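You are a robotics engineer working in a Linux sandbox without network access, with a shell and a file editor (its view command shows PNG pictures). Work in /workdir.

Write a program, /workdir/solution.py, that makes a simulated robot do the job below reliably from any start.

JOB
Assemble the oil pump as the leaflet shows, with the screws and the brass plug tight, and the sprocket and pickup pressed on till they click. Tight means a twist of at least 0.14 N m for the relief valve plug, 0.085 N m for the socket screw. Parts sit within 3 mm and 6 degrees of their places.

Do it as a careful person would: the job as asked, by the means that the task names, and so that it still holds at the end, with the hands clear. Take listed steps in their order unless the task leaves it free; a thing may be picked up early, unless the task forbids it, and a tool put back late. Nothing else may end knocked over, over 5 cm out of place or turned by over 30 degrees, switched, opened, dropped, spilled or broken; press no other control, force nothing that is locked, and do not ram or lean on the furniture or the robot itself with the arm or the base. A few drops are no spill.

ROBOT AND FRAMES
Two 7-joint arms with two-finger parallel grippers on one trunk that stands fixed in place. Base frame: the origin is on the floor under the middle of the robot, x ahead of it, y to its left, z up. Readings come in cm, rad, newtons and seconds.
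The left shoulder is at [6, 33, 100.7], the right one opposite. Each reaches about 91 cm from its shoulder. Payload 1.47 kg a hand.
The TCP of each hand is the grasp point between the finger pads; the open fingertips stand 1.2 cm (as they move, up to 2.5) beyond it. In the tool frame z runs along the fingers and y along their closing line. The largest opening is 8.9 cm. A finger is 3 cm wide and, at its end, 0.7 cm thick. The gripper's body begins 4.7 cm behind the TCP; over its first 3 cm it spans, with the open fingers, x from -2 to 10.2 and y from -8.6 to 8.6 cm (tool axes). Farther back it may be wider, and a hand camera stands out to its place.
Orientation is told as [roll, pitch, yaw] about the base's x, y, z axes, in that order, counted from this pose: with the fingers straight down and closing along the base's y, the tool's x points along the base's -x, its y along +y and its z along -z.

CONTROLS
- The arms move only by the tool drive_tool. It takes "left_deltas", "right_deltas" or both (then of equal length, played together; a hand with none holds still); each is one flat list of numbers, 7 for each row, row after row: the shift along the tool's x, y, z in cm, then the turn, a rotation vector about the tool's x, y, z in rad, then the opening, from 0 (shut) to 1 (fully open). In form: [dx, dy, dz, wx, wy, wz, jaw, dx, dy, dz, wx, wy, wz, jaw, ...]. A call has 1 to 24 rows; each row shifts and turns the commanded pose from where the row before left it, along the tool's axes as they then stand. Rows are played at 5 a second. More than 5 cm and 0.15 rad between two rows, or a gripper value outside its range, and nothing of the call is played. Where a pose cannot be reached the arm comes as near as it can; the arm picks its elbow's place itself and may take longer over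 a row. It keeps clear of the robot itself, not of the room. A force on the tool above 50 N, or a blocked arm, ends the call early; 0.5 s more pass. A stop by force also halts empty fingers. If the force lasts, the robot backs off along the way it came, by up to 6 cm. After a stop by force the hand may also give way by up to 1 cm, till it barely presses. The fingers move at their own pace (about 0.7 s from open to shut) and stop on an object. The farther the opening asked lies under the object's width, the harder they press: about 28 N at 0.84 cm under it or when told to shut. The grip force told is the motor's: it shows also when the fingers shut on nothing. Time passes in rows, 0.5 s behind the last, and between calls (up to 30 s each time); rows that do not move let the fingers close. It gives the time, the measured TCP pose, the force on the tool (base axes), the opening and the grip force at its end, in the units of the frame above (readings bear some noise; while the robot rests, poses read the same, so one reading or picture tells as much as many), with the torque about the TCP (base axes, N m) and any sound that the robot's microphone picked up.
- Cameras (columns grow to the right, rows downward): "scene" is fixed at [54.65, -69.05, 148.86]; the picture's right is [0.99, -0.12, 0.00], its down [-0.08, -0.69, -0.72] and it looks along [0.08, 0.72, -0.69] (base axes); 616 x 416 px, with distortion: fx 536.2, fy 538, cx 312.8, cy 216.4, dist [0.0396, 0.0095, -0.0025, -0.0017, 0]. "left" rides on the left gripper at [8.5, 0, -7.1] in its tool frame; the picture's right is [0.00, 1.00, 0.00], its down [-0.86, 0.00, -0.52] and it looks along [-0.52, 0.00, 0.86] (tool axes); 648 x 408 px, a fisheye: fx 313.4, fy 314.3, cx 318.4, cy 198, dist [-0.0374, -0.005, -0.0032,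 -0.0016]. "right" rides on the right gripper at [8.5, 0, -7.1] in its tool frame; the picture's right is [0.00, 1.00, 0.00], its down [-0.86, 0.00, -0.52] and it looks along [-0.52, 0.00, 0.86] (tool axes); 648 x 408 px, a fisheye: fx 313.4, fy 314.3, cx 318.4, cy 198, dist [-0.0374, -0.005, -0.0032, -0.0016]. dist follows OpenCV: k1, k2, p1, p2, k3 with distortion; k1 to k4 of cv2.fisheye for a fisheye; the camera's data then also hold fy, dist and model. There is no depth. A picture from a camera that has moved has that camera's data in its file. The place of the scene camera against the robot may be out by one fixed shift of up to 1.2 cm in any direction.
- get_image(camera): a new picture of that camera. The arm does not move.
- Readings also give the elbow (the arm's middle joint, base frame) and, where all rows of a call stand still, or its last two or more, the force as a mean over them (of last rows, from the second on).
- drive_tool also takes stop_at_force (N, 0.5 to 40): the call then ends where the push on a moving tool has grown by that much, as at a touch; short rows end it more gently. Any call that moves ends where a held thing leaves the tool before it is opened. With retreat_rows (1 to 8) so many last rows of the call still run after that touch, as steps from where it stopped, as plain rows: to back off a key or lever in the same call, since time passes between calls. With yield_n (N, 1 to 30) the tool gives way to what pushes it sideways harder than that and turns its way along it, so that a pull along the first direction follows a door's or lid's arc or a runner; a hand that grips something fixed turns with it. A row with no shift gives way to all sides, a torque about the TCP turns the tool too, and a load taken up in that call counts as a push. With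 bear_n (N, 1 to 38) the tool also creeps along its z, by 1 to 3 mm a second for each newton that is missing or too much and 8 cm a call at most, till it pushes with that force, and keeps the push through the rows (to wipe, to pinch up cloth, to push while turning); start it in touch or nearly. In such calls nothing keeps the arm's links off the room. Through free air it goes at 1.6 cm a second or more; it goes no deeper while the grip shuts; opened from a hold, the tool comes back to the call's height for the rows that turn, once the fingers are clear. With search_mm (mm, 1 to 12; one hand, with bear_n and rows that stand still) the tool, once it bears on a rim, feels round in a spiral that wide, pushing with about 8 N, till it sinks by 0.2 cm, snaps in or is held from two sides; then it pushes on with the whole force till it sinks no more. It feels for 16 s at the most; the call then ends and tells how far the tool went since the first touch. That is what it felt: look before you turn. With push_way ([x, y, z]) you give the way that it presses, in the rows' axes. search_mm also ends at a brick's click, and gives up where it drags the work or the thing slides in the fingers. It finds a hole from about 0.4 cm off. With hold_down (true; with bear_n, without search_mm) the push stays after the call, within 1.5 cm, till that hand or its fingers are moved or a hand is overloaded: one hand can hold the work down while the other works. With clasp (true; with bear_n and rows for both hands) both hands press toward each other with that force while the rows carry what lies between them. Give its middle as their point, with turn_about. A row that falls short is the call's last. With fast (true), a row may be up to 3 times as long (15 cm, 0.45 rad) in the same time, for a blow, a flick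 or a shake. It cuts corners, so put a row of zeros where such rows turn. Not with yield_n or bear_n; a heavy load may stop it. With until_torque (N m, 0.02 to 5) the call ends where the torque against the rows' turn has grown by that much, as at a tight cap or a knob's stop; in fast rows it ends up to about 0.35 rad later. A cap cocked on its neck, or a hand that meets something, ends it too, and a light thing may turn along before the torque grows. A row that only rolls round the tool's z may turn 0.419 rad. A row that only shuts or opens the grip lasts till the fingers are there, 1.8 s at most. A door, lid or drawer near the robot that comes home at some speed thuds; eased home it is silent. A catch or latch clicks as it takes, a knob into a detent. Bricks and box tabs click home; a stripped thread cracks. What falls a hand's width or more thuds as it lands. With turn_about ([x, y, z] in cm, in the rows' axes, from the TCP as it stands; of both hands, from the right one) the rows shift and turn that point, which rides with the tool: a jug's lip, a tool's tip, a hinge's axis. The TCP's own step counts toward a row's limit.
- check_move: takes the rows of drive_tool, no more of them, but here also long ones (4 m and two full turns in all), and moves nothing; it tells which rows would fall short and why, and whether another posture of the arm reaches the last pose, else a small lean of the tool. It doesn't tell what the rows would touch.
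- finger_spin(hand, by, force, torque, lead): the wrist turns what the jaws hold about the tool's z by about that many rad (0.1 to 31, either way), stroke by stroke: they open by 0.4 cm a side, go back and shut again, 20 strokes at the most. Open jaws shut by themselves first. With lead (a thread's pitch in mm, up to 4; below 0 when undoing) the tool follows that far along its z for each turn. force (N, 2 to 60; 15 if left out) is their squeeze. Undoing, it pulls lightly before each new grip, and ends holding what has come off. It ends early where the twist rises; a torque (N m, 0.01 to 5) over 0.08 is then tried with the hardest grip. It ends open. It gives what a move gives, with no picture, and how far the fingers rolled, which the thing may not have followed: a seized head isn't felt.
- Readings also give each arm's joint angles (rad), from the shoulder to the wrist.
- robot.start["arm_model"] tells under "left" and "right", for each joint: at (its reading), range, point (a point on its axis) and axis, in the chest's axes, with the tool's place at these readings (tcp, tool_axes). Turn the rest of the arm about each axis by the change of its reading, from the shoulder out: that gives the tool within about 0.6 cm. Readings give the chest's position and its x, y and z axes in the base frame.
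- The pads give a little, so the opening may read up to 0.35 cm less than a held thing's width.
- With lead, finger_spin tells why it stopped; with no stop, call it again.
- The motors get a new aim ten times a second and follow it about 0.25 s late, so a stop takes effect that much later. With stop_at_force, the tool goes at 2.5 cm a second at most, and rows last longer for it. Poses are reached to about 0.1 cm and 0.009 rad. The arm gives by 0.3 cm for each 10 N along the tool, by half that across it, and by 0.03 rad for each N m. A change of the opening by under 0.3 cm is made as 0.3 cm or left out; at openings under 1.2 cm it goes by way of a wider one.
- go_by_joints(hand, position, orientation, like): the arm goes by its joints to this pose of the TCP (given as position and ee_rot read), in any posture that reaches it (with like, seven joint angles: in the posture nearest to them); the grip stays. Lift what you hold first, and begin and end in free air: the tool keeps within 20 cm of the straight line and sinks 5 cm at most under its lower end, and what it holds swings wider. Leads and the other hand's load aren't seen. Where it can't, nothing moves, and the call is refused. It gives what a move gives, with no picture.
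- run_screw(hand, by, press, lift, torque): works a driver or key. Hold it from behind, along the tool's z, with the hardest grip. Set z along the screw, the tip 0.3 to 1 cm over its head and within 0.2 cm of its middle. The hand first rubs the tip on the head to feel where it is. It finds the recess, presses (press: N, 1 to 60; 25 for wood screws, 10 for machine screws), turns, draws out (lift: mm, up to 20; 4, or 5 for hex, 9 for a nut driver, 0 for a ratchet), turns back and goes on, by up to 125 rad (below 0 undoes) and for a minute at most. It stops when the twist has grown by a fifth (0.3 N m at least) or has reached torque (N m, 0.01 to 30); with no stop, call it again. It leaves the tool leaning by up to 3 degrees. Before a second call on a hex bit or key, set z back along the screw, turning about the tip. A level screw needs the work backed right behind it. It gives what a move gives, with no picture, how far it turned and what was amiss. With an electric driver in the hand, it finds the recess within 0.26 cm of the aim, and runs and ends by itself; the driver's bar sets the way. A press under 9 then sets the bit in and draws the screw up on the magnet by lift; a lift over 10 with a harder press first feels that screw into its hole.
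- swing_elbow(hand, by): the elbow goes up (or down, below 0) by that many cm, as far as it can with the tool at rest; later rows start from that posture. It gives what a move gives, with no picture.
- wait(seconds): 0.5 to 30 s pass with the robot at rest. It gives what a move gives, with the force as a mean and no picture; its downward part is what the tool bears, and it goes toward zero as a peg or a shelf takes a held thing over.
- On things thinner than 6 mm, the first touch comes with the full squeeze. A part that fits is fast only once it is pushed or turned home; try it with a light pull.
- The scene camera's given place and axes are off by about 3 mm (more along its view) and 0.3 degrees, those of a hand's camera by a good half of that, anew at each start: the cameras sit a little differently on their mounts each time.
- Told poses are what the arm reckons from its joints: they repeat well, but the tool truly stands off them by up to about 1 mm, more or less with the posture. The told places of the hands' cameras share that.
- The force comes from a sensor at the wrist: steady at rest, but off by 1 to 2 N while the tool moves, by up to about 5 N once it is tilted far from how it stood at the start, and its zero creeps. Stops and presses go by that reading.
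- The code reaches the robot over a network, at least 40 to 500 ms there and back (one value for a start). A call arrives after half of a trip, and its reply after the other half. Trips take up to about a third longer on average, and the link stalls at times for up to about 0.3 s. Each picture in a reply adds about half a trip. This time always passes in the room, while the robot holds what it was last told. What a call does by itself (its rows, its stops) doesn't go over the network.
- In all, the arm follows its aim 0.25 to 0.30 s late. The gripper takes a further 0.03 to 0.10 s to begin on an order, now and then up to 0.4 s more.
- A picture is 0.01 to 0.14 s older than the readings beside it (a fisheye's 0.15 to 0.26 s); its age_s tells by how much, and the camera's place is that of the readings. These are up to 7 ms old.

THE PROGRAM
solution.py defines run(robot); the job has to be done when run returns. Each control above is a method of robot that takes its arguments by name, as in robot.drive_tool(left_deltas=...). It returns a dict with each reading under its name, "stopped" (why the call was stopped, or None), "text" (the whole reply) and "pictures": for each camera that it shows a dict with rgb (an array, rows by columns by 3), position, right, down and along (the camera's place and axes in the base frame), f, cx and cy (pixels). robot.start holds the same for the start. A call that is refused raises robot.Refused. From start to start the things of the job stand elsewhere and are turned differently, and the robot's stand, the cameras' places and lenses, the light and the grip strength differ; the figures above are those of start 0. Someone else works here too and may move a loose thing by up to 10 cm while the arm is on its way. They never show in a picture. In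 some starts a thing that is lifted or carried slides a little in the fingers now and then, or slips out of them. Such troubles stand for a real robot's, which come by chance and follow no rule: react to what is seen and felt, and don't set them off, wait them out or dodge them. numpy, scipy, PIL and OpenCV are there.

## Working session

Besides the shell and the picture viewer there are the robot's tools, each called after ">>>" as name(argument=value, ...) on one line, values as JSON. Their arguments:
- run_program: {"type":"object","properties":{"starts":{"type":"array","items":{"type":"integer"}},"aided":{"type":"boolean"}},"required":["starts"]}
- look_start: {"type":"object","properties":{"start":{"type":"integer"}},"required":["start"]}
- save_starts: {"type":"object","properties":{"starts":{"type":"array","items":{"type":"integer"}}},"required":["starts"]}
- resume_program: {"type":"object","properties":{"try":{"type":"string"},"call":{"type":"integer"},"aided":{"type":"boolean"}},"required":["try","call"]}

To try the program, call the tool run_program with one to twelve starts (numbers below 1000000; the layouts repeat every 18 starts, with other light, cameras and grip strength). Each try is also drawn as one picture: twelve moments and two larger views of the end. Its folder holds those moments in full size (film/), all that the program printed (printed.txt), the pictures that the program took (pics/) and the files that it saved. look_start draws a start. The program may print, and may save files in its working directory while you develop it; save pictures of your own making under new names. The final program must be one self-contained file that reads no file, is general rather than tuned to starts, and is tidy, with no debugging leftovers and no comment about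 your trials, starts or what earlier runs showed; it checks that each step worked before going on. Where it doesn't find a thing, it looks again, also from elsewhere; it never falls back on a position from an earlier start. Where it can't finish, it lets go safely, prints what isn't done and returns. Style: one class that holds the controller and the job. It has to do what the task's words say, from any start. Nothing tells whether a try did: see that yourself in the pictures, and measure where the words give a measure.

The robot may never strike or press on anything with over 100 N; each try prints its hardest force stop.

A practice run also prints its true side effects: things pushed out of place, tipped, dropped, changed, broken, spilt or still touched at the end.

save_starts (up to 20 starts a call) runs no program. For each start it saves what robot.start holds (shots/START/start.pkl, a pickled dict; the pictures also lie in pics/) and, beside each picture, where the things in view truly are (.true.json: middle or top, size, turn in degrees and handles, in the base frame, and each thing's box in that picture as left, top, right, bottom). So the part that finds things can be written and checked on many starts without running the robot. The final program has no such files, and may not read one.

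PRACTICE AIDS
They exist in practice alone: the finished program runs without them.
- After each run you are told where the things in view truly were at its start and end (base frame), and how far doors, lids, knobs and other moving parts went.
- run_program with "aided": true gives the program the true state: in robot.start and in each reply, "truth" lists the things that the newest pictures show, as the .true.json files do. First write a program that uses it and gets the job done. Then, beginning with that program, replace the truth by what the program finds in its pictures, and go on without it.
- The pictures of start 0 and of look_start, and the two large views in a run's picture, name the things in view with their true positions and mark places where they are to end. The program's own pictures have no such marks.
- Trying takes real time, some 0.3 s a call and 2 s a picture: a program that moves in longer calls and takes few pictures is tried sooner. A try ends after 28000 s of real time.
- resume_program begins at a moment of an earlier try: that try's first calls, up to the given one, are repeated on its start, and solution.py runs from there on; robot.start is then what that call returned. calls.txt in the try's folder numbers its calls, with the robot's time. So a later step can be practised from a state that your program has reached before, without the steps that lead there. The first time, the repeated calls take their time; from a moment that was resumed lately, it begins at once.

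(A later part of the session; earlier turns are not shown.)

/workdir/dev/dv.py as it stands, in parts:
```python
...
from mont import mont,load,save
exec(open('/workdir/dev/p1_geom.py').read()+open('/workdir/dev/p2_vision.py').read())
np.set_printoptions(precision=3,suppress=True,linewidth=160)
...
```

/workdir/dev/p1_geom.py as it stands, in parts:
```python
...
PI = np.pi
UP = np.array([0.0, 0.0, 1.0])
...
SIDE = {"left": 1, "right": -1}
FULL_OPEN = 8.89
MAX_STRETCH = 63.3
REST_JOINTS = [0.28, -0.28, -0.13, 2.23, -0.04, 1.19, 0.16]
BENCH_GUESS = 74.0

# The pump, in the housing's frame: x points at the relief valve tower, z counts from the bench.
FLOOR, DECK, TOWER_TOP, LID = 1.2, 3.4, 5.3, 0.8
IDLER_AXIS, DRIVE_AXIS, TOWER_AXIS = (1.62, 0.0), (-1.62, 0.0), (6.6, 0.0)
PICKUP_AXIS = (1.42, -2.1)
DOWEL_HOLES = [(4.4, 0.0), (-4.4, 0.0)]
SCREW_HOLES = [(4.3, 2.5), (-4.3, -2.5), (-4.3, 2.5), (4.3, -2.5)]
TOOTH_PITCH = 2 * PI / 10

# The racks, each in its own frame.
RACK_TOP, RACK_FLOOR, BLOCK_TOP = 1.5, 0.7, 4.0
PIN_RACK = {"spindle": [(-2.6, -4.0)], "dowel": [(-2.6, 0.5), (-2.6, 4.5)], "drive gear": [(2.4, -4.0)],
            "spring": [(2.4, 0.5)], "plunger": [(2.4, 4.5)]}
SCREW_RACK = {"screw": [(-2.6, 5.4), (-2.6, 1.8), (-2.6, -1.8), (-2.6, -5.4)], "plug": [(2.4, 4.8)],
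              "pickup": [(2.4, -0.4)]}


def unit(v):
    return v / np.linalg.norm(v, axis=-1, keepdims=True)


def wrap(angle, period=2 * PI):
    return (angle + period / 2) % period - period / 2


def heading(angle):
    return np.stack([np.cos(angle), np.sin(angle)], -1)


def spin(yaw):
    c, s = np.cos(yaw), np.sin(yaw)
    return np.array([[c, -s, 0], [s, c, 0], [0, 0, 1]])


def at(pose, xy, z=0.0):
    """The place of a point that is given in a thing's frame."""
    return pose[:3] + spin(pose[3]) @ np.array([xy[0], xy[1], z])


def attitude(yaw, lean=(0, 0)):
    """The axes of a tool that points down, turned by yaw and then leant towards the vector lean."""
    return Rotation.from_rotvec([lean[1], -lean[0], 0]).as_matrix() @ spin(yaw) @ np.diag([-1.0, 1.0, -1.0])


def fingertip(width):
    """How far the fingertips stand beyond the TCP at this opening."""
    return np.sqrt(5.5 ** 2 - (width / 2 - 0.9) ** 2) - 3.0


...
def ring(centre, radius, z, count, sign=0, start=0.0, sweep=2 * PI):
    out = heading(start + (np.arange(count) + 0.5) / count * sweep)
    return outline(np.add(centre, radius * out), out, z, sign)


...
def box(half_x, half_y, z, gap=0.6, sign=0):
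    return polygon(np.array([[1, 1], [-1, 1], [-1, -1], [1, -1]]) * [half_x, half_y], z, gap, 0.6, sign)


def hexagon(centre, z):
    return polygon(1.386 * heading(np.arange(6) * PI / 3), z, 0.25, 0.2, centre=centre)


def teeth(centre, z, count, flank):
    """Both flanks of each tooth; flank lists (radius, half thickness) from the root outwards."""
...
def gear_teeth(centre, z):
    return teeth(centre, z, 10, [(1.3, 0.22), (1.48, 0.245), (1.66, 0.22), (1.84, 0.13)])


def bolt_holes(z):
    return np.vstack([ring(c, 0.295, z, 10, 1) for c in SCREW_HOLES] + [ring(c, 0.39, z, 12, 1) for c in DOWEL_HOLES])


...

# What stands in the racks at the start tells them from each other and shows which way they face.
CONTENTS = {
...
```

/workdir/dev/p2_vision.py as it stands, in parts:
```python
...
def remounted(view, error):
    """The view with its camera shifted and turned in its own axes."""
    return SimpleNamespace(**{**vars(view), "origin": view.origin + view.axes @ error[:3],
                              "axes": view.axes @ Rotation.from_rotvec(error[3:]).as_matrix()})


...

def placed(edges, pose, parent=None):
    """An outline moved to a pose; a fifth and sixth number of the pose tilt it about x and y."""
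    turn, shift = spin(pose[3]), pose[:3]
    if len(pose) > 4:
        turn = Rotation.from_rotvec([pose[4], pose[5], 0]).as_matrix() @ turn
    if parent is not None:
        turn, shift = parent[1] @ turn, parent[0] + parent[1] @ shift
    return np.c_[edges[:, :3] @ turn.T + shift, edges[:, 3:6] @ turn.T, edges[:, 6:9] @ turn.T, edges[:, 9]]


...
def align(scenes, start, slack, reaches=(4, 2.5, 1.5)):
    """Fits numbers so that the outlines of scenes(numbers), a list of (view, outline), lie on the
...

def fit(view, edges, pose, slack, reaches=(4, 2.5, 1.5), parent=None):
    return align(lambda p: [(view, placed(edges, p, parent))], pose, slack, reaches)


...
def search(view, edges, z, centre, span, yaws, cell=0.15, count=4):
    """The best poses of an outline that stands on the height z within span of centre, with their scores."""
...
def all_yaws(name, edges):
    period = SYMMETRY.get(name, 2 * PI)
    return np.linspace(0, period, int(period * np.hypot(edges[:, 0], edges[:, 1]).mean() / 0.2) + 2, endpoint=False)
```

View /workdir/dev/v.png

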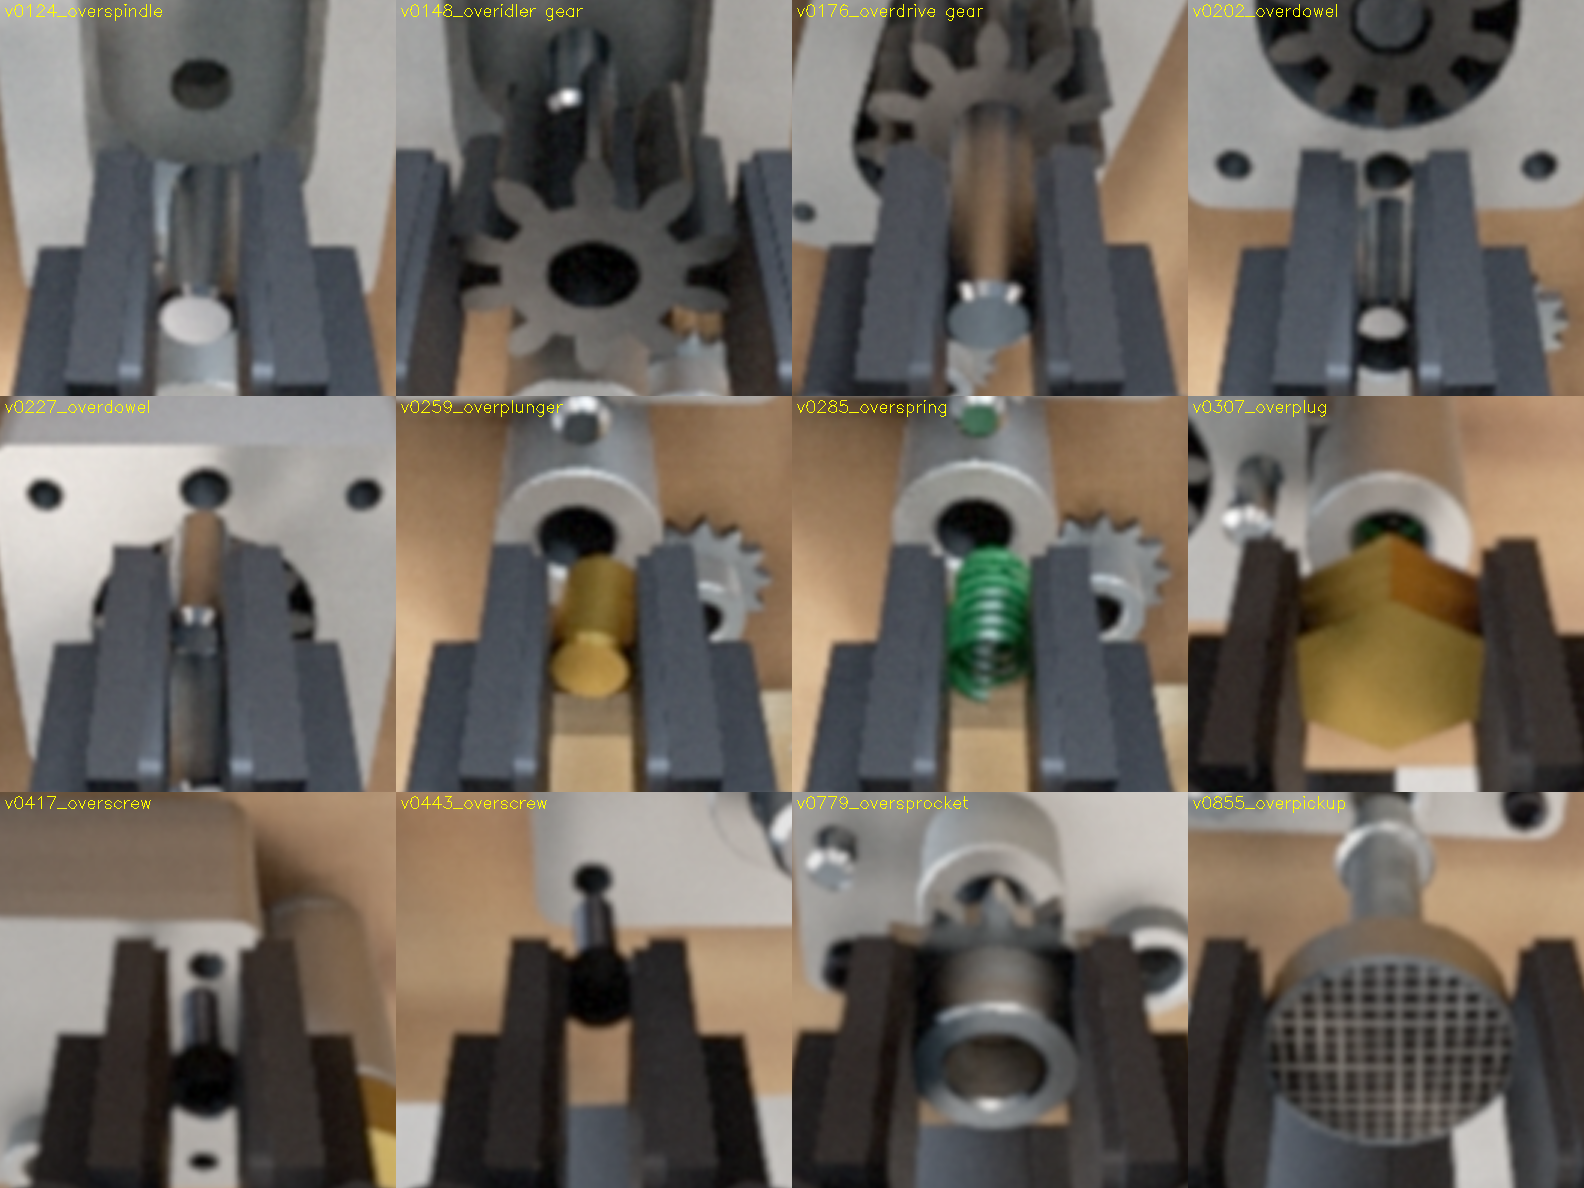

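```bash
cd /workdir/dev && mkdir -p old && cp p1_geom.py p2_vision.py p3_job.py harness.py e?.py old/ && python3 - <<'E'
s=open('p1_geom.py').read()
a=s.index('# The pump, in the housing'); b=s.index('def unit(v)')
s=s[:a]+'''# The pump, in the housing's frame: x points at the relief valve tower, z counts from the bench.
FLOOR, DECK, TOWER_TOP, LID = 1.2, 3.4, 5.3, 0.8
SHAFT_TOP, PLUG_TOP, SPROCKET_TOP, PICKUP_TOP = 7.4, 6.75, 7.8, 10.0
IDLER_AXIS, DRIVE_AXIS, TOWER_AXIS = (1.62, 0.0), (-1.62, 0.0), (6.6, 0.0)
PICKUP_AXIS = (1.42, -2.1)
DOWEL_HOLES = [(4.4, 0.0), (-4.4, 0.0)]
SCREW_HOLES = [(4.3, 2.5), (-4.3, -2.5), (-4.3, 2.5), (4.3, -2.5)]
TOOTH_PITCH = 2 * PI / 10
PLUG_TWIST, SCREW_TWIST = 0.28, 0.16

# The racks and the key's block, each in its own frame.
RACK_TOP, RACK_FLOOR, BLOCK_TOP, BLOCK_FLOOR = 1.5, 0.7, 4.0, 0.5
PIN_RACK = {"spindle": [(-2.6, -4.0)], "dowel": [(-2.6, 0.5), (-2.6, 4.5)], "drive gear": [(2.4, -4.0)],
            "spring": [(2.4, 0.5)], "plunger": [(2.4, 4.5)]}
SCREW_RACK = {"screw": [(-2.6, 5.4), (-2.6, 1.8), (-2.6, -1.8), (-2.6, -5.4)], "plug": [(2.4, 4.8)],
              "pickup": [(2.4, -0.4)]}
RACKS = {"pin rack": PIN_RACK, "screw rack": SCREW_RACK, "key block": {"key": [(0.0, 0.0)]}}
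LOOSE = ("idler gear", "cover", "sprocket")

# The shape of each thing, as upright boxes with round corners: (middle, half sides, rounding, bottom, top).
SHAPES = {
    "housing": [((0, 0), (4.7, 2.9), 0.5, 0, DECK), (TOWER_AXIS, (0, 0), 1.3, 0, TOWER_TOP)],
    "cover": [((0, 0), (4.7, 2.9), 0.5, 0, LID), (DRIVE_AXIS, (0, 0), 1.2, 0, 2.7), (PICKUP_AXIS, (0, 0), 1.0, 0, 1.6)],
    "pin rack": [((0, 0), (4.8, 6.8), 0, 0, RACK_TOP)],
    "screw rack": [((0, 0), (4.8, 7.3), 0, 0, RACK_TOP)],
    "key block": [((0, 0), (2.5, 2.5), 0, 0, BLOCK_TOP)],
    "key": [((0, 0), (0, 0), 0.23, 0, 8.8), ((0, 0), (0, 2.8), 0.8, 8.8, 10.4)],
    **{name: [((0, 0), (0, 0), *step) for step in steps] for name, steps in {
        "spindle": [(0.6, 0, 3.0)], "dowel": [(0.4, 0, 2.4)], "plunger": [(0.6, 0, 1.8)], "spring": [(0.6, 0, 2.2)],
        "idler gear": [(1.92, 0, 2.2)], "drive gear": [(1.92, 1.0, 3.2), (0.6, 0, 7.0)],
        "sprocket": [(1.85, 0, 0.4), (1.15, 0, 1.6)], "screw": [(0.25, 0, 1.7), (0.5, 1.7, 2.2)],
        "plug": [(0.6, 0, 0.7), (1.39, 0.7, 2.1)], "pickup": [(0.6, 0, 5.6), (1.7, 5.6, 6.4)]}.items()}}

# How each part is gripped: the axis in its frame, the fingertips' height there, and the width between the pads.
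GRIPS = {"spindle": ((0, 0), 2.3, 1.2), "dowel": ((0, 0), 1.5, 0.8), "plunger": ((0, 0), 1.1, 1.2),
         "spring": ((0, 0), 1.3, 1.2), "drive gear": ((0, 0), 5.0, 1.2), "plug": ((0, 0), 1.0, 2.4),
         "screw": ((0, 0), 1.65, 0.95), "pickup": ((0, 0), 5.65, 3.4), "key": ((0, 0), 8.1, 1.6),
         "idler gear": ((0, 0), 1.3, 3.7), "sprocket": ((0, 0), 0.6, 2.3), "cover": (DRIVE_AXIS, 1.1, 2.4)}


'''+s[b:]
a=s.index('def bolt_holes(z)')
s=s[:a]+'''def holes(centres, radius, z, count):
    return np.vstack([ring(centre, radius, z, count, 1) for centre in centres])


def plate(z):
    return np.vstack([box(5.21, 3.41, z), holes(SCREW_HOLES, 0.295, z, 10), holes(DOWEL_HOLES, 0.39, z, 12)])


def cover(z):
    return np.vstack([plate(z + LID), holes([DRIVE_AXIS], 0.6, z + 2.63, 14), holes([PICKUP_AXIS], 0.6, z + 1.53, 14)])


OUTLINES = {
    "housing": np.vstack([plate(DECK), ring(IDLER_AXIS, 1.947, DECK, 12, 1, -PI / 2, PI),
                          ring(DRIVE_AXIS, 1.947, DECK, 12, 1, PI / 2, PI), holes([TOWER_AXIS], 0.62, TOWER_TOP, 14),
                          ring(TOWER_AXIS, 1.29, TOWER_TOP, 16)]),
    "cover": cover(0.0),
    "idler gear": np.vstack([gear_teeth((0, 0), 2.2), ring((0, 0), 0.6, 2.2, 24, 1)]),
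    "sprocket": np.vstack([teeth((0, 0), 0.42, 14, [(1.58, 0.19), (1.78, 0.07)]), ring((0, 0), 0.61, 1.5, 20, 1),
                           ring((0, 0), 1.11, 1.53, 14)]),
    "pin rack": box(4.8, 6.8, RACK_TOP, 0.4),
    "screw rack": box(4.8, 7.3, RACK_TOP, 0.4),
    "key block": np.vstack([box(2.5, 2.5, BLOCK_TOP, 0.3), holes([(0, 0)], 0.3, BLOCK_TOP, 10)]),
}

# What stands in the racks at the start tells them from each other and shows which way they face.
CONTENTS = {
    "pin rack": np.vstack([ring(PIN_RACK["drive gear"][0], 1.75, 3.9, 20), holes(PIN_RACK["spring"], 0.58, 2.6, 16),
                           holes(PIN_RACK["plunger"], 0.58, 2.3, 16), ring(PIN_RACK["spindle"][0], 0.58, 3.6, 10)]
                          + [ring(centre, 0.4, 3.0, 8) for centre in PIN_RACK["dowel"]]),
    "screw rack": np.vstack([holes(SCREW_RACK["screw"], 0.5, 2.8, 12), hexagon(SCREW_RACK["plug"][0], 2.8),
                             ring(SCREW_RACK["pickup"][0], 1.66, 7.05, 24)]),
    "key block": box(0.8, 3.55, 10.3, 0.3),
}
SYMMETRY = {"idler gear": TOOTH_PITCH, "sprocket": 2 * PI / 14, "key block": PI}
'''
open('p1_geom.py','w').write(s)
s=open('p2_vision.py').read()
s=s.replace('''def placed(edges, pose, parent=None):
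    """An outline moved to a pose; a fifth and sixth number of the pose tilt it about x and y."""
    turn, shift = spin(pose[3]), pose[:3]
    if len(pose) > 4:
        turn = Rotation.from_rotvec([pose[4], pose[5], 0]).as_matrix() @ turn
    if parent is not None:
        turn, shift = parent[1] @ turn, parent[0] + parent[1] @ shift
''','''def frame(pose, parent=(np.zeros(3), np.eye(3))):
    """The origin and axes of a pose that is given in a parent frame; a fifth and sixth number tilt it about x and y."""
    turn = spin(pose[3])
    if len(pose) > 4:
        turn = Rotation.from_rotvec([pose[4], pose[5], 0]).as_matrix() @ turn
    return parent[0] + parent[1] @ pose[:3], parent[1] @ turn


def placed(edges, pose, *parent):
    shift, turn = frame(pose, *parent)
''')
s=s.replace('''def fit(view, edges, pose, slack, reaches=(4, 2.5, 1.5), parent=None):
    return align(lambda p: [(view, placed(edges, p, parent))], pose, slack, reaches)''','''def fit(view, edges, pose, slack, *parent):
    return align(lambda p: [(view, placed(edges, p, *parent))], pose, slack)''')
open('p2_vision.py','w').write(s)
E
cat > p3_job.py <<'E'


# Room to move. A block is a box with round corners: (pose, half sides, rounding, bottom, top).

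def solid(name, pose):
    return [(np.append(at(pose, middle), pose[3]), *rest) for middle, *rest in SHAPES[name]]


def beside(points, block):
    """How far each point is from the block as seen from above."""
    pose, half, rounding = block[:3]
    local = (points[..., :2] - pose[:2]) @ spin(pose[3])[:2, :2]
    return np.linalg.norm(np.maximum(abs(local) - half, 0), axis=-1) - rounding


def gaps(points, blocks):
    """How far each point is from the nearest block."""
    nearest = np.full(points.shape[:-1], 99.0)
    for block in blocks:
        height = points[..., 2] - block[0][2]
        nearest = np.minimum(nearest, np.maximum(beside(points, block), np.maximum(height - block[4], block[3] - height)))
    return nearest


def underside(name):
    """Points round the lower edges of a thing, in its frame."""
    points = []
    for middle, half, rounding, bottom, _ in SHAPES[name]:
        points.append(ring(middle, rounding, bottom, 12)[:, :3])
        if any(half):
            points.append(box(half[0] + rounding, half[1] + rounding, bottom)[:, :3])
    return np.vstack(points)


def footprint(name, pose):
    return pose[:3] + underside(name) @ spin(pose[3]).T


def hand_boxes(width):
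    """The fingers, their links and the gripper's body, as corner pairs in the tool's frame."""
    gap, tip = width / 2, fingertip(width)
    boxes = [([-2.0, -4.2 - gap, -7.7], [10.2, 4.2 + gap, -4.7])]
    for low, high in (([-1.5, gap, tip - 4.2], [1.5, gap + 0.7, tip]),
                      ([-1.3, gap + 0.5, -4.7], [1.3, gap + 1.5, tip - 1.25]),
                      ([-1.9, gap + 0.4, -4.7], [1.9, gap + 4.2, tip - 3.8])):
        boxes += [(low, high), (np.multiply(low, [1, -1, 1]), np.multiply(high, [1, -1, 1]))]
    return boxes


def hand_points(width):
    return np.vstack([np.stack(np.meshgrid(*[np.linspace(a, b, int(abs(b - a) / 0.8) + 2) for a, b in zip(*corners)]),
                               -1).reshape(-1, 3) for corners in hand_boxes(width)])


def shoulder(hand):
    return np.array([6.0, 33.0 * SIDE[hand], 100.7])


def stretch(hand, tcp, tool):
    """The distance from shoulder to wrist that a pose of the tool takes."""
    arm = tcp - 24.7 * tool[:, 2] - shoulder(hand)
    along = arm @ tool[:, 2]
    return np.hypot(np.linalg.norm(arm - along[..., None] * tool[:, 2], axis=-1) - 7.6, along)


def outward(hand, point):
    """The yaw in the middle of the wrist's range, at which the camera is on the side away from the shoulder."""
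    dx, dy = point[:2] - shoulder(hand)[:2]
    return np.arctan2(dy, dx) + SIDE[hand] * PI


def in_range(hand, point, yaw, period=2 * PI):
    """The yaw nearest to the middle of the wrist's range that differs from yaw by whole periods."""
    return outward(hand, point) + wrap(yaw - outward(hand, point), period)


def stance(hand, tcp, tool):
    """The yaw and lean that give these axes of the tool."""
    lean = tool[:2, 2] / np.sinc(np.arccos(np.clip(-tool[2, 2], -1, 1)) / PI)
    forward = -(attitude(0, -lean) @ attitude(0) @ tool)[:, 0]
    return in_range(hand, tcp, np.arctan2(forward[1], forward[0])), lean


def aim(goal, yaw, lean=(0, 0), local=(0, 0, 0)):
    """A pose of the tool that has its point local at goal."""
    tool = attitude(yaw, lean)
    return SimpleNamespace(goal=goal, yaw=yaw, lean=np.array(lean, float), local=np.array(local, float), tool=tool,
                           tcp=goal - tool @ local)


def raised(target, height):
    return aim(target.goal + height * UP, target.yaw, target.lean, target.local)


def nearer_hand(point):
    return "left" if point[1] > 0 else "right"


def other(hand):
    return "left" if hand == "right" else "right"


class PumpAssembly:
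    """Drives both arms through the leaflet's steps. A step that goes wrong raises RuntimeError."""

    def __init__(self, robot):
        self.robot = robot
        self.state = robot.start
        self.opening = {hand: FULL_OPEN for hand in SIDE}
        self.mount = {hand: np.zeros(6) for hand in SIDE}
        self.bench = {hand: BENCH_GUESS for hand in SIDE}
        self.held = {hand: None for hand in SIDE}
        self.in_the_way = set()
        self.where = {}
        self.stock = {name: list(spots) for layout in RACKS.values() for name, spots in layout.items()}
        self.fitted = []
        self.work_place = None
        self.snaps = 0

    # ---------------------------------------------------------------- moving

    def call(self, control, **arguments):
        self.state = getattr(self.robot, control)(**arguments)
        self.snaps += any(sound in str(self.state.get("heard")) for sound in ("snap", "click"))
        for hand, held in self.held.items():
            if held and self.width(hand) < held.width - 0.5:
                raise RuntimeError(f"the {held.name} slipped out of the {hand} hand")

    def pose(self, hand):
        turn = Rotation.from_euler("xyz", self.state[hand + "_ee_rot"]).as_matrix()
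        return np.array(self.state[hand + "_position"], float), turn @ attitude(0)

    def point(self, hand, local):
        tcp, tool = self.pose(hand)
        return tcp + tool @ local

    def width(self, hand):
        return self.state[hand + "_grip_width"]

    def force(self, hand):
        return np.array(self.state.get(hand + "_mean force", self.state[hand + "_contact_force"]))

    def drive(self, hand, rows, **options):
        """Plays rows of shift and turn at the present opening; tells whether they all ran."""
        rows = np.c_[rows, np.full(len(rows), self.opening[hand] / FULL_OPEN)]
        for first in range(0, len(rows), 24):
            self.call("drive_tool", **{hand + "_deltas": rows[first:first + 24].ravel().tolist()}, **options)
            if self.state["stopped"]:
                return False
        return True

    def shift(self, hand, way, step=3.0, **options):
        count = int(np.linalg.norm(way) / step) + 1
        return self.drive(hand, np.tile(np.r_[self.pose(hand)[1].T @ way / count, 0, 0, 0], (count, 1)), **options)

    def follow(self, hand, route, step=4.0, **options):
        """Moves the TCP in straight lines through a list of aims."""
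        tcp, tool = self.pose(hand)
        rows, angles = [], np.hstack(stance(hand, tcp, tool))
        for target in route:
            turn = np.r_[target.yaw, target.lean] - angles
            count = int(max(np.linalg.norm(target.tcp - tcp) / step, np.linalg.norm(turn) / 0.13)) + 1
            for _ in range(count):
                angles = angles + turn / count
                following = attitude(angles[0], angles[1:])
                rows.append(np.r_[tool.T @ (target.tcp - tcp) / count, Rotation.from_matrix(tool.T @ following).as_rotvec()])
                tool = following
            tcp = target.tcp
        return self.drive(hand, np.array(rows), **options)

    def travel(self, hand, target, ignore=()):
        """Goes to an aim: up, across clear of everything, and down. The other arm first makes way."""
        if other(hand) in self.in_the_way:
            self.rest(other(hand))
        self.in_the_way.add(hand)
        start, (yaw, lean) = self.pose(hand)[0], stance(hand, *self.pose(hand))
        end, held = target.tcp, self.held[hand]
        body = hand_points(max(self.width(hand), self.opening[hand]))
        if held:
            body = np.vstack([body, held.foot + underside(held.name) @ held.axes.T])
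        shares = np.linspace(0, 1, int(np.linalg.norm(end - start) + 8 * abs(target.yaw - yaw)) + 2)
        swept = np.vstack([(start + s * (end - start)) * [1, 1, 0]
                           + body @ attitude(yaw + s * (target.yaw - yaw), lean + s * (target.lean - lean)).T for s in shares])
        far = np.linalg.norm((end - start)[:2]) > 2.0
        level = self.bench[hand] + (3.3 if far else 0.5) - swept[:, 2].min()
        for block in self.blocks(ignore):
            near = beside(swept, block) < 1.0
            if near.any():
                level = max(level, block[0][2] + block[4] + 0.7 - swept[near, 2].min())
        route = [aim(np.append(start[:2], level), yaw, lean)] if level > start[2] + 0.05 else []
        route.append(raised(target, max(level - end[2], 0)))
        if level > end[2] + 0.05:
            route.append(target)
        if not self.follow(hand, route):
            raise RuntimeError(f"the {hand} arm was stopped on its way: {self.state['stopped']}")

    def settle(self, hand, goal, local, tolerance=0.06):
        """Takes out what the arm's dead band leaves between a point of the tool and its goal."""
        for _ in range(5):
            miss = goal - self.point(hand, local)
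            if np.linalg.norm(miss[:2]) < tolerance and abs(miss[2]) < 0.1:
                break
            self.shift(hand, miss * (0.7 if np.linalg.norm(miss) < 0.2 else 1.0), 0.6)

    def descend(self, hand, target):
        """Brings the open fingers down round a thing."""
        self.follow(hand, [raised(target, self.point(hand, target.local)[2] - target.goal[2])], 1.0)
        if not self.follow(hand, [target], 0.5, stop_at_force=10):
            raise RuntimeError(f"the {hand} hand met something on its way down")

    def set_opening(self, hand, opening):
        self.opening[hand] = opening
        self.drive(hand, np.zeros((1, 6)))
        self.call("wait", seconds=0.5)

    def rest(self, hand):
        self.in_the_way.discard(other(hand))
        self.travel(hand, aim(np.array([48.0, 30.0 * SIDE[hand], 96.0]), SIDE[hand] * PI))
        self.in_the_way.discard(hand)

    def press(self, hand, local, limit, floor):
        """Pushes a point of the tool down step by step, till it reaches the height floor, something snaps, or
        the force is at its limit. The arm's give is made up for, so that the push stays plumb."""
        tcp, tool = self.pose(hand)
        inward, start = unit((shoulder(hand) - tcp) * [1, 1, 0]), tcp + tool @ local
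        asked, snaps = np.zeros(6), self.snaps
        for _ in range(24):
            force = self.force(hand)
            if self.snaps > snaps or force[2] > limit - 0.5 or self.point(hand, local)[2] < floor:
                break
            down, touching = np.clip(0.07 * (limit - force[2]), 0.08, 0.2 + 0.01 * force[2]), force[2] > 1
            way = touching * (0.36 * down * inward + 0.025 * force * [1, 1, 0]) - down * UP
            row = np.r_[way @ tool, 0.6 * touching * Rotation.from_matrix(self.pose(hand)[1].T @ tool).as_rotvec()]
            asked += row
            if not self.drive(hand, np.vstack([row, np.zeros((2, 6))]), turn_about=list(local)):
                return
        back = np.r_[(self.point(hand, local) - start) @ tool, 0, 0, 0] - asked
        self.drive(hand, np.tile(back / 4, (4, 1)), turn_about=list(local))

    def roll(self, hand, angles, local, **options):
        """Rolls the tool clockwise, as seen from above, about a line through one of its points."""
        return self.drive(hand, np.outer(angles, [0, 0, 0, 0, 0, 1]), turn_about=list(local), **options)

    def twist(self, hand, local, torque):
        """Turns on in small steps till the wrist feels this torque; tells whether it did."""
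        self.roll(hand, [-0.06, 0, 0], local)
        zero = self.state[hand + "_wrist_torque"][2]
        for _ in range(12):
            if self.state[hand + "_joint angles"][6] > WRIST_RANGE:
                break
            self.roll(hand, [0.06, 0, 0], local)
            if self.state[hand + "_wrist_torque"][2] - max(zero, 0) >= torque:
                self.roll(hand, [-0.08], local)
                return True
        return False

    # ---------------------------------------------------------------- looking

    def solids(self, name, pose):
        """The blocks of a thing with all that stands in or on it."""
        parts = [(part, spot, BLOCK_FLOOR if part == "key" else RACK_FLOOR)
                 for part in RACKS.get(name, []) for spot in self.stock[part]]
        parts += self.fitted if name == "housing" else []
        return solid(name, pose) + [block for part, spot, z in parts for block in solid(part, np.append(at(pose, spot, z), pose[3]))]

    def blocks(self, ignore=()):
        """Everything that stands on the bench now."""
        return [block for name, pose in self.where.items() if name not in ignore for block in self.solids(name, pose)]

    def has(self, name):
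        return sum(part == name for part, _, _ in self.fitted)

    def look(self, hand):
        self.call("wait", seconds=0.5)
        picture = self.robot.get_image(camera=hand)["pictures"][hand]
        image = cv2.GaussianBlur(picture["rgb"].astype(np.float32), (0, 0), 0.6)
        image *= 110 / np.median(image[60:300, 120:520].mean(2))
        tcp, tool = self.pose(hand)
        view = SimpleNamespace(
            hand=hand, image=image, origin=np.array(picture["position"], float), tcp=tcp, tool=tool, width=self.width(hand),
            axes=np.stack([picture["right"], picture["down"], picture["along"]], 1), dist=np.array(picture["dist"]),
            focal=np.array([picture["f"], picture["fy"]]), centre=np.array([picture["cx"], picture["cy"]]))
        return remounted(view, self.mount[hand])

    def unhidden(self, view, edges, pose, blocks):
        """The part of an outline that neither the blocks nor the hand's load hide."""
        if self.held[view.hand]:
            origin, axes = self.held_frame(view.hand)
            blocks = blocks + solid(self.held[view.hand].name, np.append(origin, np.arctan2(axes[1, 0], axes[0, 0])))
        points = placed(edges, pose)[:, None, :3]
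        rays = points + unit(view.origin - points) * np.arange(0.3, 12, 0.25)[:, None]
        return edges[gaps(rays, blocks).min(1) > 0]

    def match(self, view, name, centre, span, yaws, extra=()):
        """The best pose for a thing in a view, and the share of its outline that meets edges there."""
        edges = np.vstack([cover(DECK) if name == "housing" and self.has("cover") else OUTLINES[name], *extra])
        near, others, best = np.max(span) < 2, self.blocks([name]), (None, 0.0)
        for pose, _ in search(view, edges, self.bench[view.hand], centre, span, yaws, *((0.1, 1) if near else (0.13, 5))):
            if near or gaps(pose[:3] + 0.2 * UP, others) > 1.0:
                for flip in (0, PI) if np.ptp(yaws) > 6 else (0,):
                    guess = pose + [0, 0, 0, flip]
                    seen = edges if extra else self.unhidden(view, edges, guess, others + self.solids(name, guess))
                    if len(seen) > len(edges) / 4:
                        found = fit(view, seen, guess, [1, 1, 0 if name in SYMMETRY else 0.2, 0.2])
                        best = max(best, found, key=lambda result: result[1])
        return best

    def locate(self, view, name):
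        """Measures a thing anew, where it was or farther off; tells whether the view shows it."""
        known, round_part = self.where[name], name in ("idler gear", "sprocket")
        any_yaw = all_yaws(name, OUTLINES[name])
        pose, share = self.match(view, name, known, 1.0, any_yaw if round_part else known[3] + np.linspace(-0.12, 0.12, 9))
        if share < 0.6:
            yaws = any_yaw if name in LOOSE else known[3] + np.linspace(-1.4, 1.4, 71)
            pose, share = max((pose, share), self.match(view, name, known, 11.0, yaws), key=lambda result: result[1])
        seen = share > (0.55 if round_part else 0.42)
        if seen:
            self.where[name] = pose
        return seen

    def spot(self, hand, name):
        """Measures a thing from where the hand is, or else from higher up and from the sides."""
        for turn in (None, 0, 1.0, -1.0):
            if turn is not None:
                yaw = outward(hand, self.where[name]) + turn
                self.travel(hand, aim(at(self.where[name], (0, 0), 19.0) + 5 * np.append(heading(yaw), 0), yaw, -0.55 * heading(yaw)))
            if self.locate(self.look(hand), name):
                return
        raise RuntimeError(f"the {name} is not to be seen")

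    def approach(self, hand, name, target):
        """Goes to target(), an aim that depends on where a thing is, and measures the thing from there."""
        for _ in range(4):
            self.travel(hand, target())
            self.spot(hand, name)
            if np.linalg.norm(target().goal - self.point(hand, target().local)) < 1.0:
                return
        raise RuntimeError(f"the {hand} hand does not get to the {name}")

    def survey(self):
        """Looks down on the bench strip by strip and keeps the best match for each thing."""
        matches = []
        for x, strips in ((64.0, (19.0, -23.0, -2.0)), (67.0, (24.0, 9.0, -10.0, -26.0)), (58.0, (17.0, -20.0, -1.0))):
            for y in strips:
                hand = nearer_hand([x, y])
                self.travel(hand, aim(np.array([x, y, 93.3]), SIDE[hand] * PI, (0.61, 0)))
                view = self.look(hand)
                for name in OUTLINES:
                    if name not in self.where:
                        extra = [CONTENTS[name]] if name in CONTENTS else []
                        yaws = all_yaws(name, OUTLINES[name])
                        matches.append((name, *self.match(view, name, [x + 7, y], (20, 16), yaws, extra)))
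            for name, pose, share in sorted(matches, key=lambda match: (match[0] in SYMMETRY, -match[2])):
                if name not in self.where and share > 0.45 and gaps(pose[:3] + 0.2 * UP, self.blocks()) > 1.0:
                    self.where[name] = pose
            if len(self.where) == len(OUTLINES):
                return
        raise RuntimeError("not to be seen: " + ", ".join(name for name in OUTLINES if name not in self.where))

    def calibrate(self, hand):
        """Finds how the hand's camera really sits, from three views of the housing."""
        self.opening[hand] = FULL_OPEN
        for _ in range(3):
            centre, views, poses = at(self.where["housing"], (0.5, 0), 10.0), [], []
            for turn, lean in ((-1.45, 0), (0, 0.55), (1.45, 0)):
                yaw = outward(hand, centre) + SIDE[hand] * turn
                self.travel(hand, aim(centre, yaw, -lean * heading(yaw)))
                views.append(self.look(hand))
                self.locate(views[-1], "housing")
                poses.append(self.where["housing"])
            values, share = align(lambda x: [(remounted(v, x[4:]), placed(OUTLINES["housing"], x[:4])) for v in views],
                                  np.r_[poses[-1], np.zeros(6)], [1, 1, 1, 0.3] + [0.3] * 3 + [0.005] * 3, (8, 5, 3, 2, 1.5))
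            if share > 0.55 and np.ptp(poses, axis=0)[:2].max() < 1.0:
                self.where["housing"], self.bench[hand] = values[:4], values[2]
                self.mount[hand] += values[4:]
                return
        raise RuntimeError(f"the views of the {hand} camera do not agree")

    # ---------------------------------------------------------------- gripping

    def grip(self, hand, name, pose):
        """Shuts the fingers on a part that stands at pose, and notes how it sits in the hand."""
        axis, height, width = GRIPS[name]
        tcp, tool = self.pose(hand)
        foot = (pose[:3] - tcp) @ tool - [0, (at(pose, axis, height) - tcp) @ tool[:, 1], 0]
        self.set_opening(hand, 0)
        if not width - 0.35 < self.width(hand) < width + 0.45:
            self.set_opening(hand, width + 1.0)
            raise RuntimeError(f"the {hand} hand did not get hold of the {name}")
        self.held[hand] = SimpleNamespace(name=name, width=self.width(hand), foot=foot, axes=tool.T @ spin(pose[3]))

    def let_go(self, hand, opening, rise=3.5):
        self.held[hand] = None
        self.set_opening(hand, opening)
        self.shift(hand, rise * UP, 1.0)

    def held_frame(self, hand):
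        tcp, tool = self.pose(hand)
        return tcp + tool @ self.held[hand].foot, tool @ self.held[hand].axes

    def poise(self, hand, place, yaw):
        """The aim that has the held part upright, with its foot at place and turned to yaw."""
        held = self.held[hand]
        return aim(place, *stance(hand, place, spin(yaw) @ held.axes.T), held.foot)

    def inspect(self, hand, edges, slack):
        """Measures how the held part sits in the hand."""
        held = self.held[hand]
        change, share = fit(self.look(hand), edges, np.zeros(6), slack, self.held_frame(hand))
        if share > 0.4:
            held.foot, held.axes = frame(change, (held.foot, held.axes))
        return share > 0.4

    def take_racked(self, hand, name, turn, across=0.0):
        """Draws the next such part out of its rack, with the hand turned by turn against the rack."""
        rack = next(rack for rack, layout in RACKS.items() if name in layout)
        (_, height, width), spot, top = GRIPS[name], self.stock[name][0], SHAPES[name][-1][4]
        floor, local = BLOCK_FLOOR if name == "key" else RACK_FLOOR, [across, 0, fingertip(width)]

        def target(z, turn=turn):
            pose = self.where[rack]
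            return aim(at(pose, spot, floor + z), in_range(hand, pose, pose[3] + turn), local=local)

        self.opening[hand] = 5.0
        self.approach(hand, rack, lambda: target(top + 2.0))
        self.set_opening(hand, width + (1.4 if name == "key" else 0.9))
        self.descend(hand, target(height))
        self.settle(hand, target(height).goal, local, 0.08)
        self.grip(hand, name, np.append(target(0).goal, self.where[rack][3] if name == "key" else target(0).yaw))
        self.stock[name].pop(0)
        self.shift(hand, 0.5 * UP, 0.25)
        self.shift(hand, (4.0 if name == "key" else 2.0) * UP, 0.6)

    def plan_grip(self, hand, name):
        """The aim for gripping a loose part: in reach, upright if it can be, and with most room."""
        (axis, height, width), pose = GRIPS[name], self.where[name]
        goal, others, body, plans = at(pose, axis, height), self.blocks([name]), hand_points(width + 1.2), []
        if name == "cover":
            others.append(solid(name, pose)[2])
        for turn in np.arange(10) * TOOTH_PITCH if name == "idler gear" else np.arange(24) * PI / 12:
            yaw = in_range(hand, goal, pose[3] + turn)
            aside = abs(yaw - outward(hand, goal))
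            for tilt in np.radians([0, 15, 25, 32, 38]):
                plan = aim(goal + UP * 0.7 * np.sin(tilt), yaw, -tilt * heading(yaw), [-0.8 * (tilt > 0), 0, fingertip(width)])
                if aside < (0.7 if tilt else 2.6) and max(stretch(hand, plan.tcp + [[0, 0, 0], [0, 0, 7]], plan.tool)) < MAX_STRETCH:
                    plan.ready = tilt == 0 and (name != "cover" or abs(turn - PI) < 0.01)
                    room = gaps(plan.tcp + body @ plan.tool.T, others).min()
                    plans.append((min(room, 0.7) + 0.3 * plan.ready - 0.5 * tilt - 0.05 * abs(aside - (0 if tilt else 1.7)), plan))
        if not plans:
            raise RuntimeError(f"the {name} is out of reach")
        return max(plans, key=lambda plan: plan[0])[1]

    def take_loose(self, name):
        """Grips a part that lies on the bench; gives the hand, and whether the grip will do for fitting it."""
        hand, width = nearer_hand(self.where[name]), GRIPS[name][2]
        self.opening[hand] = 6.5
        self.approach(hand, name, lambda: raised(self.plan_grip(hand, name), 3.5))
        plan = self.plan_grip(hand, name)
        self.opening[hand] = width + 1.2
        self.travel(hand, raised(plan, 2.5), [name])
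        self.settle(hand, plan.goal + 2.5 * UP, plan.local)
        self.descend(hand, plan)
        pose = self.where[name]
        self.grip(hand, name, np.append(pose[:3], plan.yaw + wrap(pose[3] - plan.yaw, SYMMETRY.get(name, 2 * PI))))
        del self.where[name]
        return hand, plan.ready

    def set_aside(self, hand, keep_out=()):
        """Puts the held part down on the nearest free spot that the hand reaches upright."""
        name, (tcp, tool), (origin, axes) = self.held[hand].name, self.pose(hand), self.held_frame(hand)
        pose, (axis, _, width), others = np.r_[origin[:2], self.bench[hand], np.arctan2(axes[1, 0], axes[0, 0])], GRIPS[name], self.blocks()
        spots = np.stack(np.meshgrid(np.arange(self.work_place[0] - 2.5, 80, 0.5), np.arange(-22, 30, 0.5), [pose[2]]), -1).reshape(-1, 3)
        ways = spots[stretch(hand, spots + at(pose, axis, 10.0) - pose[:3], attitude(0)) < MAX_STRETCH - 1.0] - pose[:3]
        room = gaps(ways[:, None] + footprint(name, pose), others + self.work_room() + list(keep_out)).min(1)
        ways = ways[np.argsort(np.linalg.norm(ways, axis=1) - 10 * np.minimum(room, 2.2))[:600]]
        body = tcp + hand_points(width + 1.2) @ tool.T + pose[:3] - origin
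        way = next((way for way in ways if gaps(body + way, others).min() > 0.6), ways[0])
        self.travel(hand, self.poise(hand, pose[:3] + way + 0.7 * UP, pose[3]))
        self.shift(hand, -1.0 * UP, 0.1, stop_at_force=4)
        self.where[name] = pose + np.append(way, 0)
        self.let_go(hand, width + 1.2)
        self.spot(hand, name)

    def fetch(self, name):
        """Lifts a loose part, after setting it down nearer if it is out of easy reach; gives the hand."""
        for _ in range(3):
            hand, ready = self.take_loose(name)
            if ready:
                self.shift(hand, 3.0 * UP, 0.6)
                self.inspect(hand, OUTLINES[name], [0.3, 0.2, 0.2, 0.1, 0.02, 0.05] if name == "cover" else [0.2, 0.03, 0.03, 0.1, 0, 0])
                return hand
            self.set_aside(hand)
        raise RuntimeError(f"there is no room to grip the {name}")

    # ---------------------------------------------------------------- the housing

    def work_room(self):
        """The room that the housing and the hand that steadies it take at the work place."""
        return [(np.append(at(self.work_place, (1.35, 0)), self.work_place[3]), (6.0, 2.9), 0.6, 0, DECK),
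                (np.append(at(self.work_place, (-5.0, 0)), self.work_place[3]), (3.0, 7.0), 0.5, 0, DECK)]

    def clear_lane(self):
        """Takes the loose parts out of the housing's way to the work place."""
        for _ in range(5):
            start = self.where["housing"]
            lane = [block for s in np.linspace(0, 1, 12) for block in solid("housing", np.r_[start[:3] + s * (self.work_place - start)[:3], start[3]])]
            blocking = [name for name in LOOSE if name in self.where
                        and gaps(footprint(name, self.where[name]), lane + self.work_room()).min() < 0.8]
            if not blocking:
                return
            self.set_aside(self.take_loose(blocking[0])[0], lane)

    def body_grip(self, hand):
        pose = self.where["housing"]
        return aim(at(pose, (0, 0), 1.2), in_range(hand, pose, pose[3], PI), local=[0, 0, fingertip(6.8)])

    def drag_housing(self, hand):
        """Slides the housing nearer by its tower, with the hand leant outwards."""
        def target(z):
            pose = self.where["housing"]
            yaw = outward(hand, at(pose, TOWER_AXIS))
            yaw += 0.6 * wrap(pose[3] - PI / 2 - yaw, PI)
            return aim(at(pose, TOWER_AXIS, z), yaw, -0.35 * heading(yaw), [-0.6, 0, fingertip(2.6)])

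        self.opening[hand] = 6.5
        self.approach(hand, "housing", lambda: target(TOWER_TOP + 2.5))
        self.set_opening(hand, 3.8)
        grip = target(DECK + 0.65)
        self.descend(hand, grip)
        self.set_opening(hand, 0)
        way = (at(self.work_place, TOWER_AXIS) - grip.goal) * [1, 1, 0]
        self.shift(hand, way, 0.7, stop_at_force=30)
        self.where["housing"] = self.where["housing"] + np.append((self.point(hand, grip.local) - grip.goal)[:2], [0, 0])
        self.let_go(hand, 4.5, 4.0)

    def bring_housing(self, hand):
        """Sets the housing between the racks, where both hands reach it upright."""
        for _ in range(4):
            self.clear_lane()
            if stretch(hand, self.body_grip(hand).tcp + 6 * UP, attitude(0)) > MAX_STRETCH:
                self.drag_housing(hand)
            self.opening[hand] = FULL_OPEN
            self.approach(hand, "housing", lambda: raised(self.body_grip(hand), 5.8))
            grip, pose = self.body_grip(hand), self.where["housing"]
            if np.linalg.norm((pose - self.work_place)[:2]) < 1.0 and abs(wrap(pose[3] - self.work_place[3])) < 0.1:
                return
            self.descend(hand, grip)
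            self.set_opening(hand, 0)
            self.shift(hand, 0.4 * UP)
            self.follow(hand, [aim(at(self.work_place, (0, 0), 1.6), grip.yaw + wrap(self.work_place[3] - pose[3]), local=grip.local)], 1.0)
            self.shift(hand, -0.6 * UP, 0.1, stop_at_force=6)
            self.where["housing"] = self.work_place
            self.let_go(hand, FULL_OPEN, 6.0)
        raise RuntimeError("the housing does not get to the work place")

    def hold_housing(self):
        """Grips the housing's end from the side with the left hand, low enough for the right to work above."""
        def target(back=0.0, z=1.9):
            pose = self.where["housing"]
            return aim(at(pose, (-3.3 - back, 0), z), in_range("left", pose, pose[3] + PI), 0.96 * heading(pose[3]), [0, 0, fingertip(6.8)])

        self.opening["left"] = FULL_OPEN
        self.approach("left", "housing", lambda: target(1.5, 6.4))
        if not self.follow("left", [target()], 0.5, stop_at_force=10):
            raise RuntimeError("the left hand met something on its way to the housing")
        self.set_opening("left", 0)
        self.in_the_way.discard("left")

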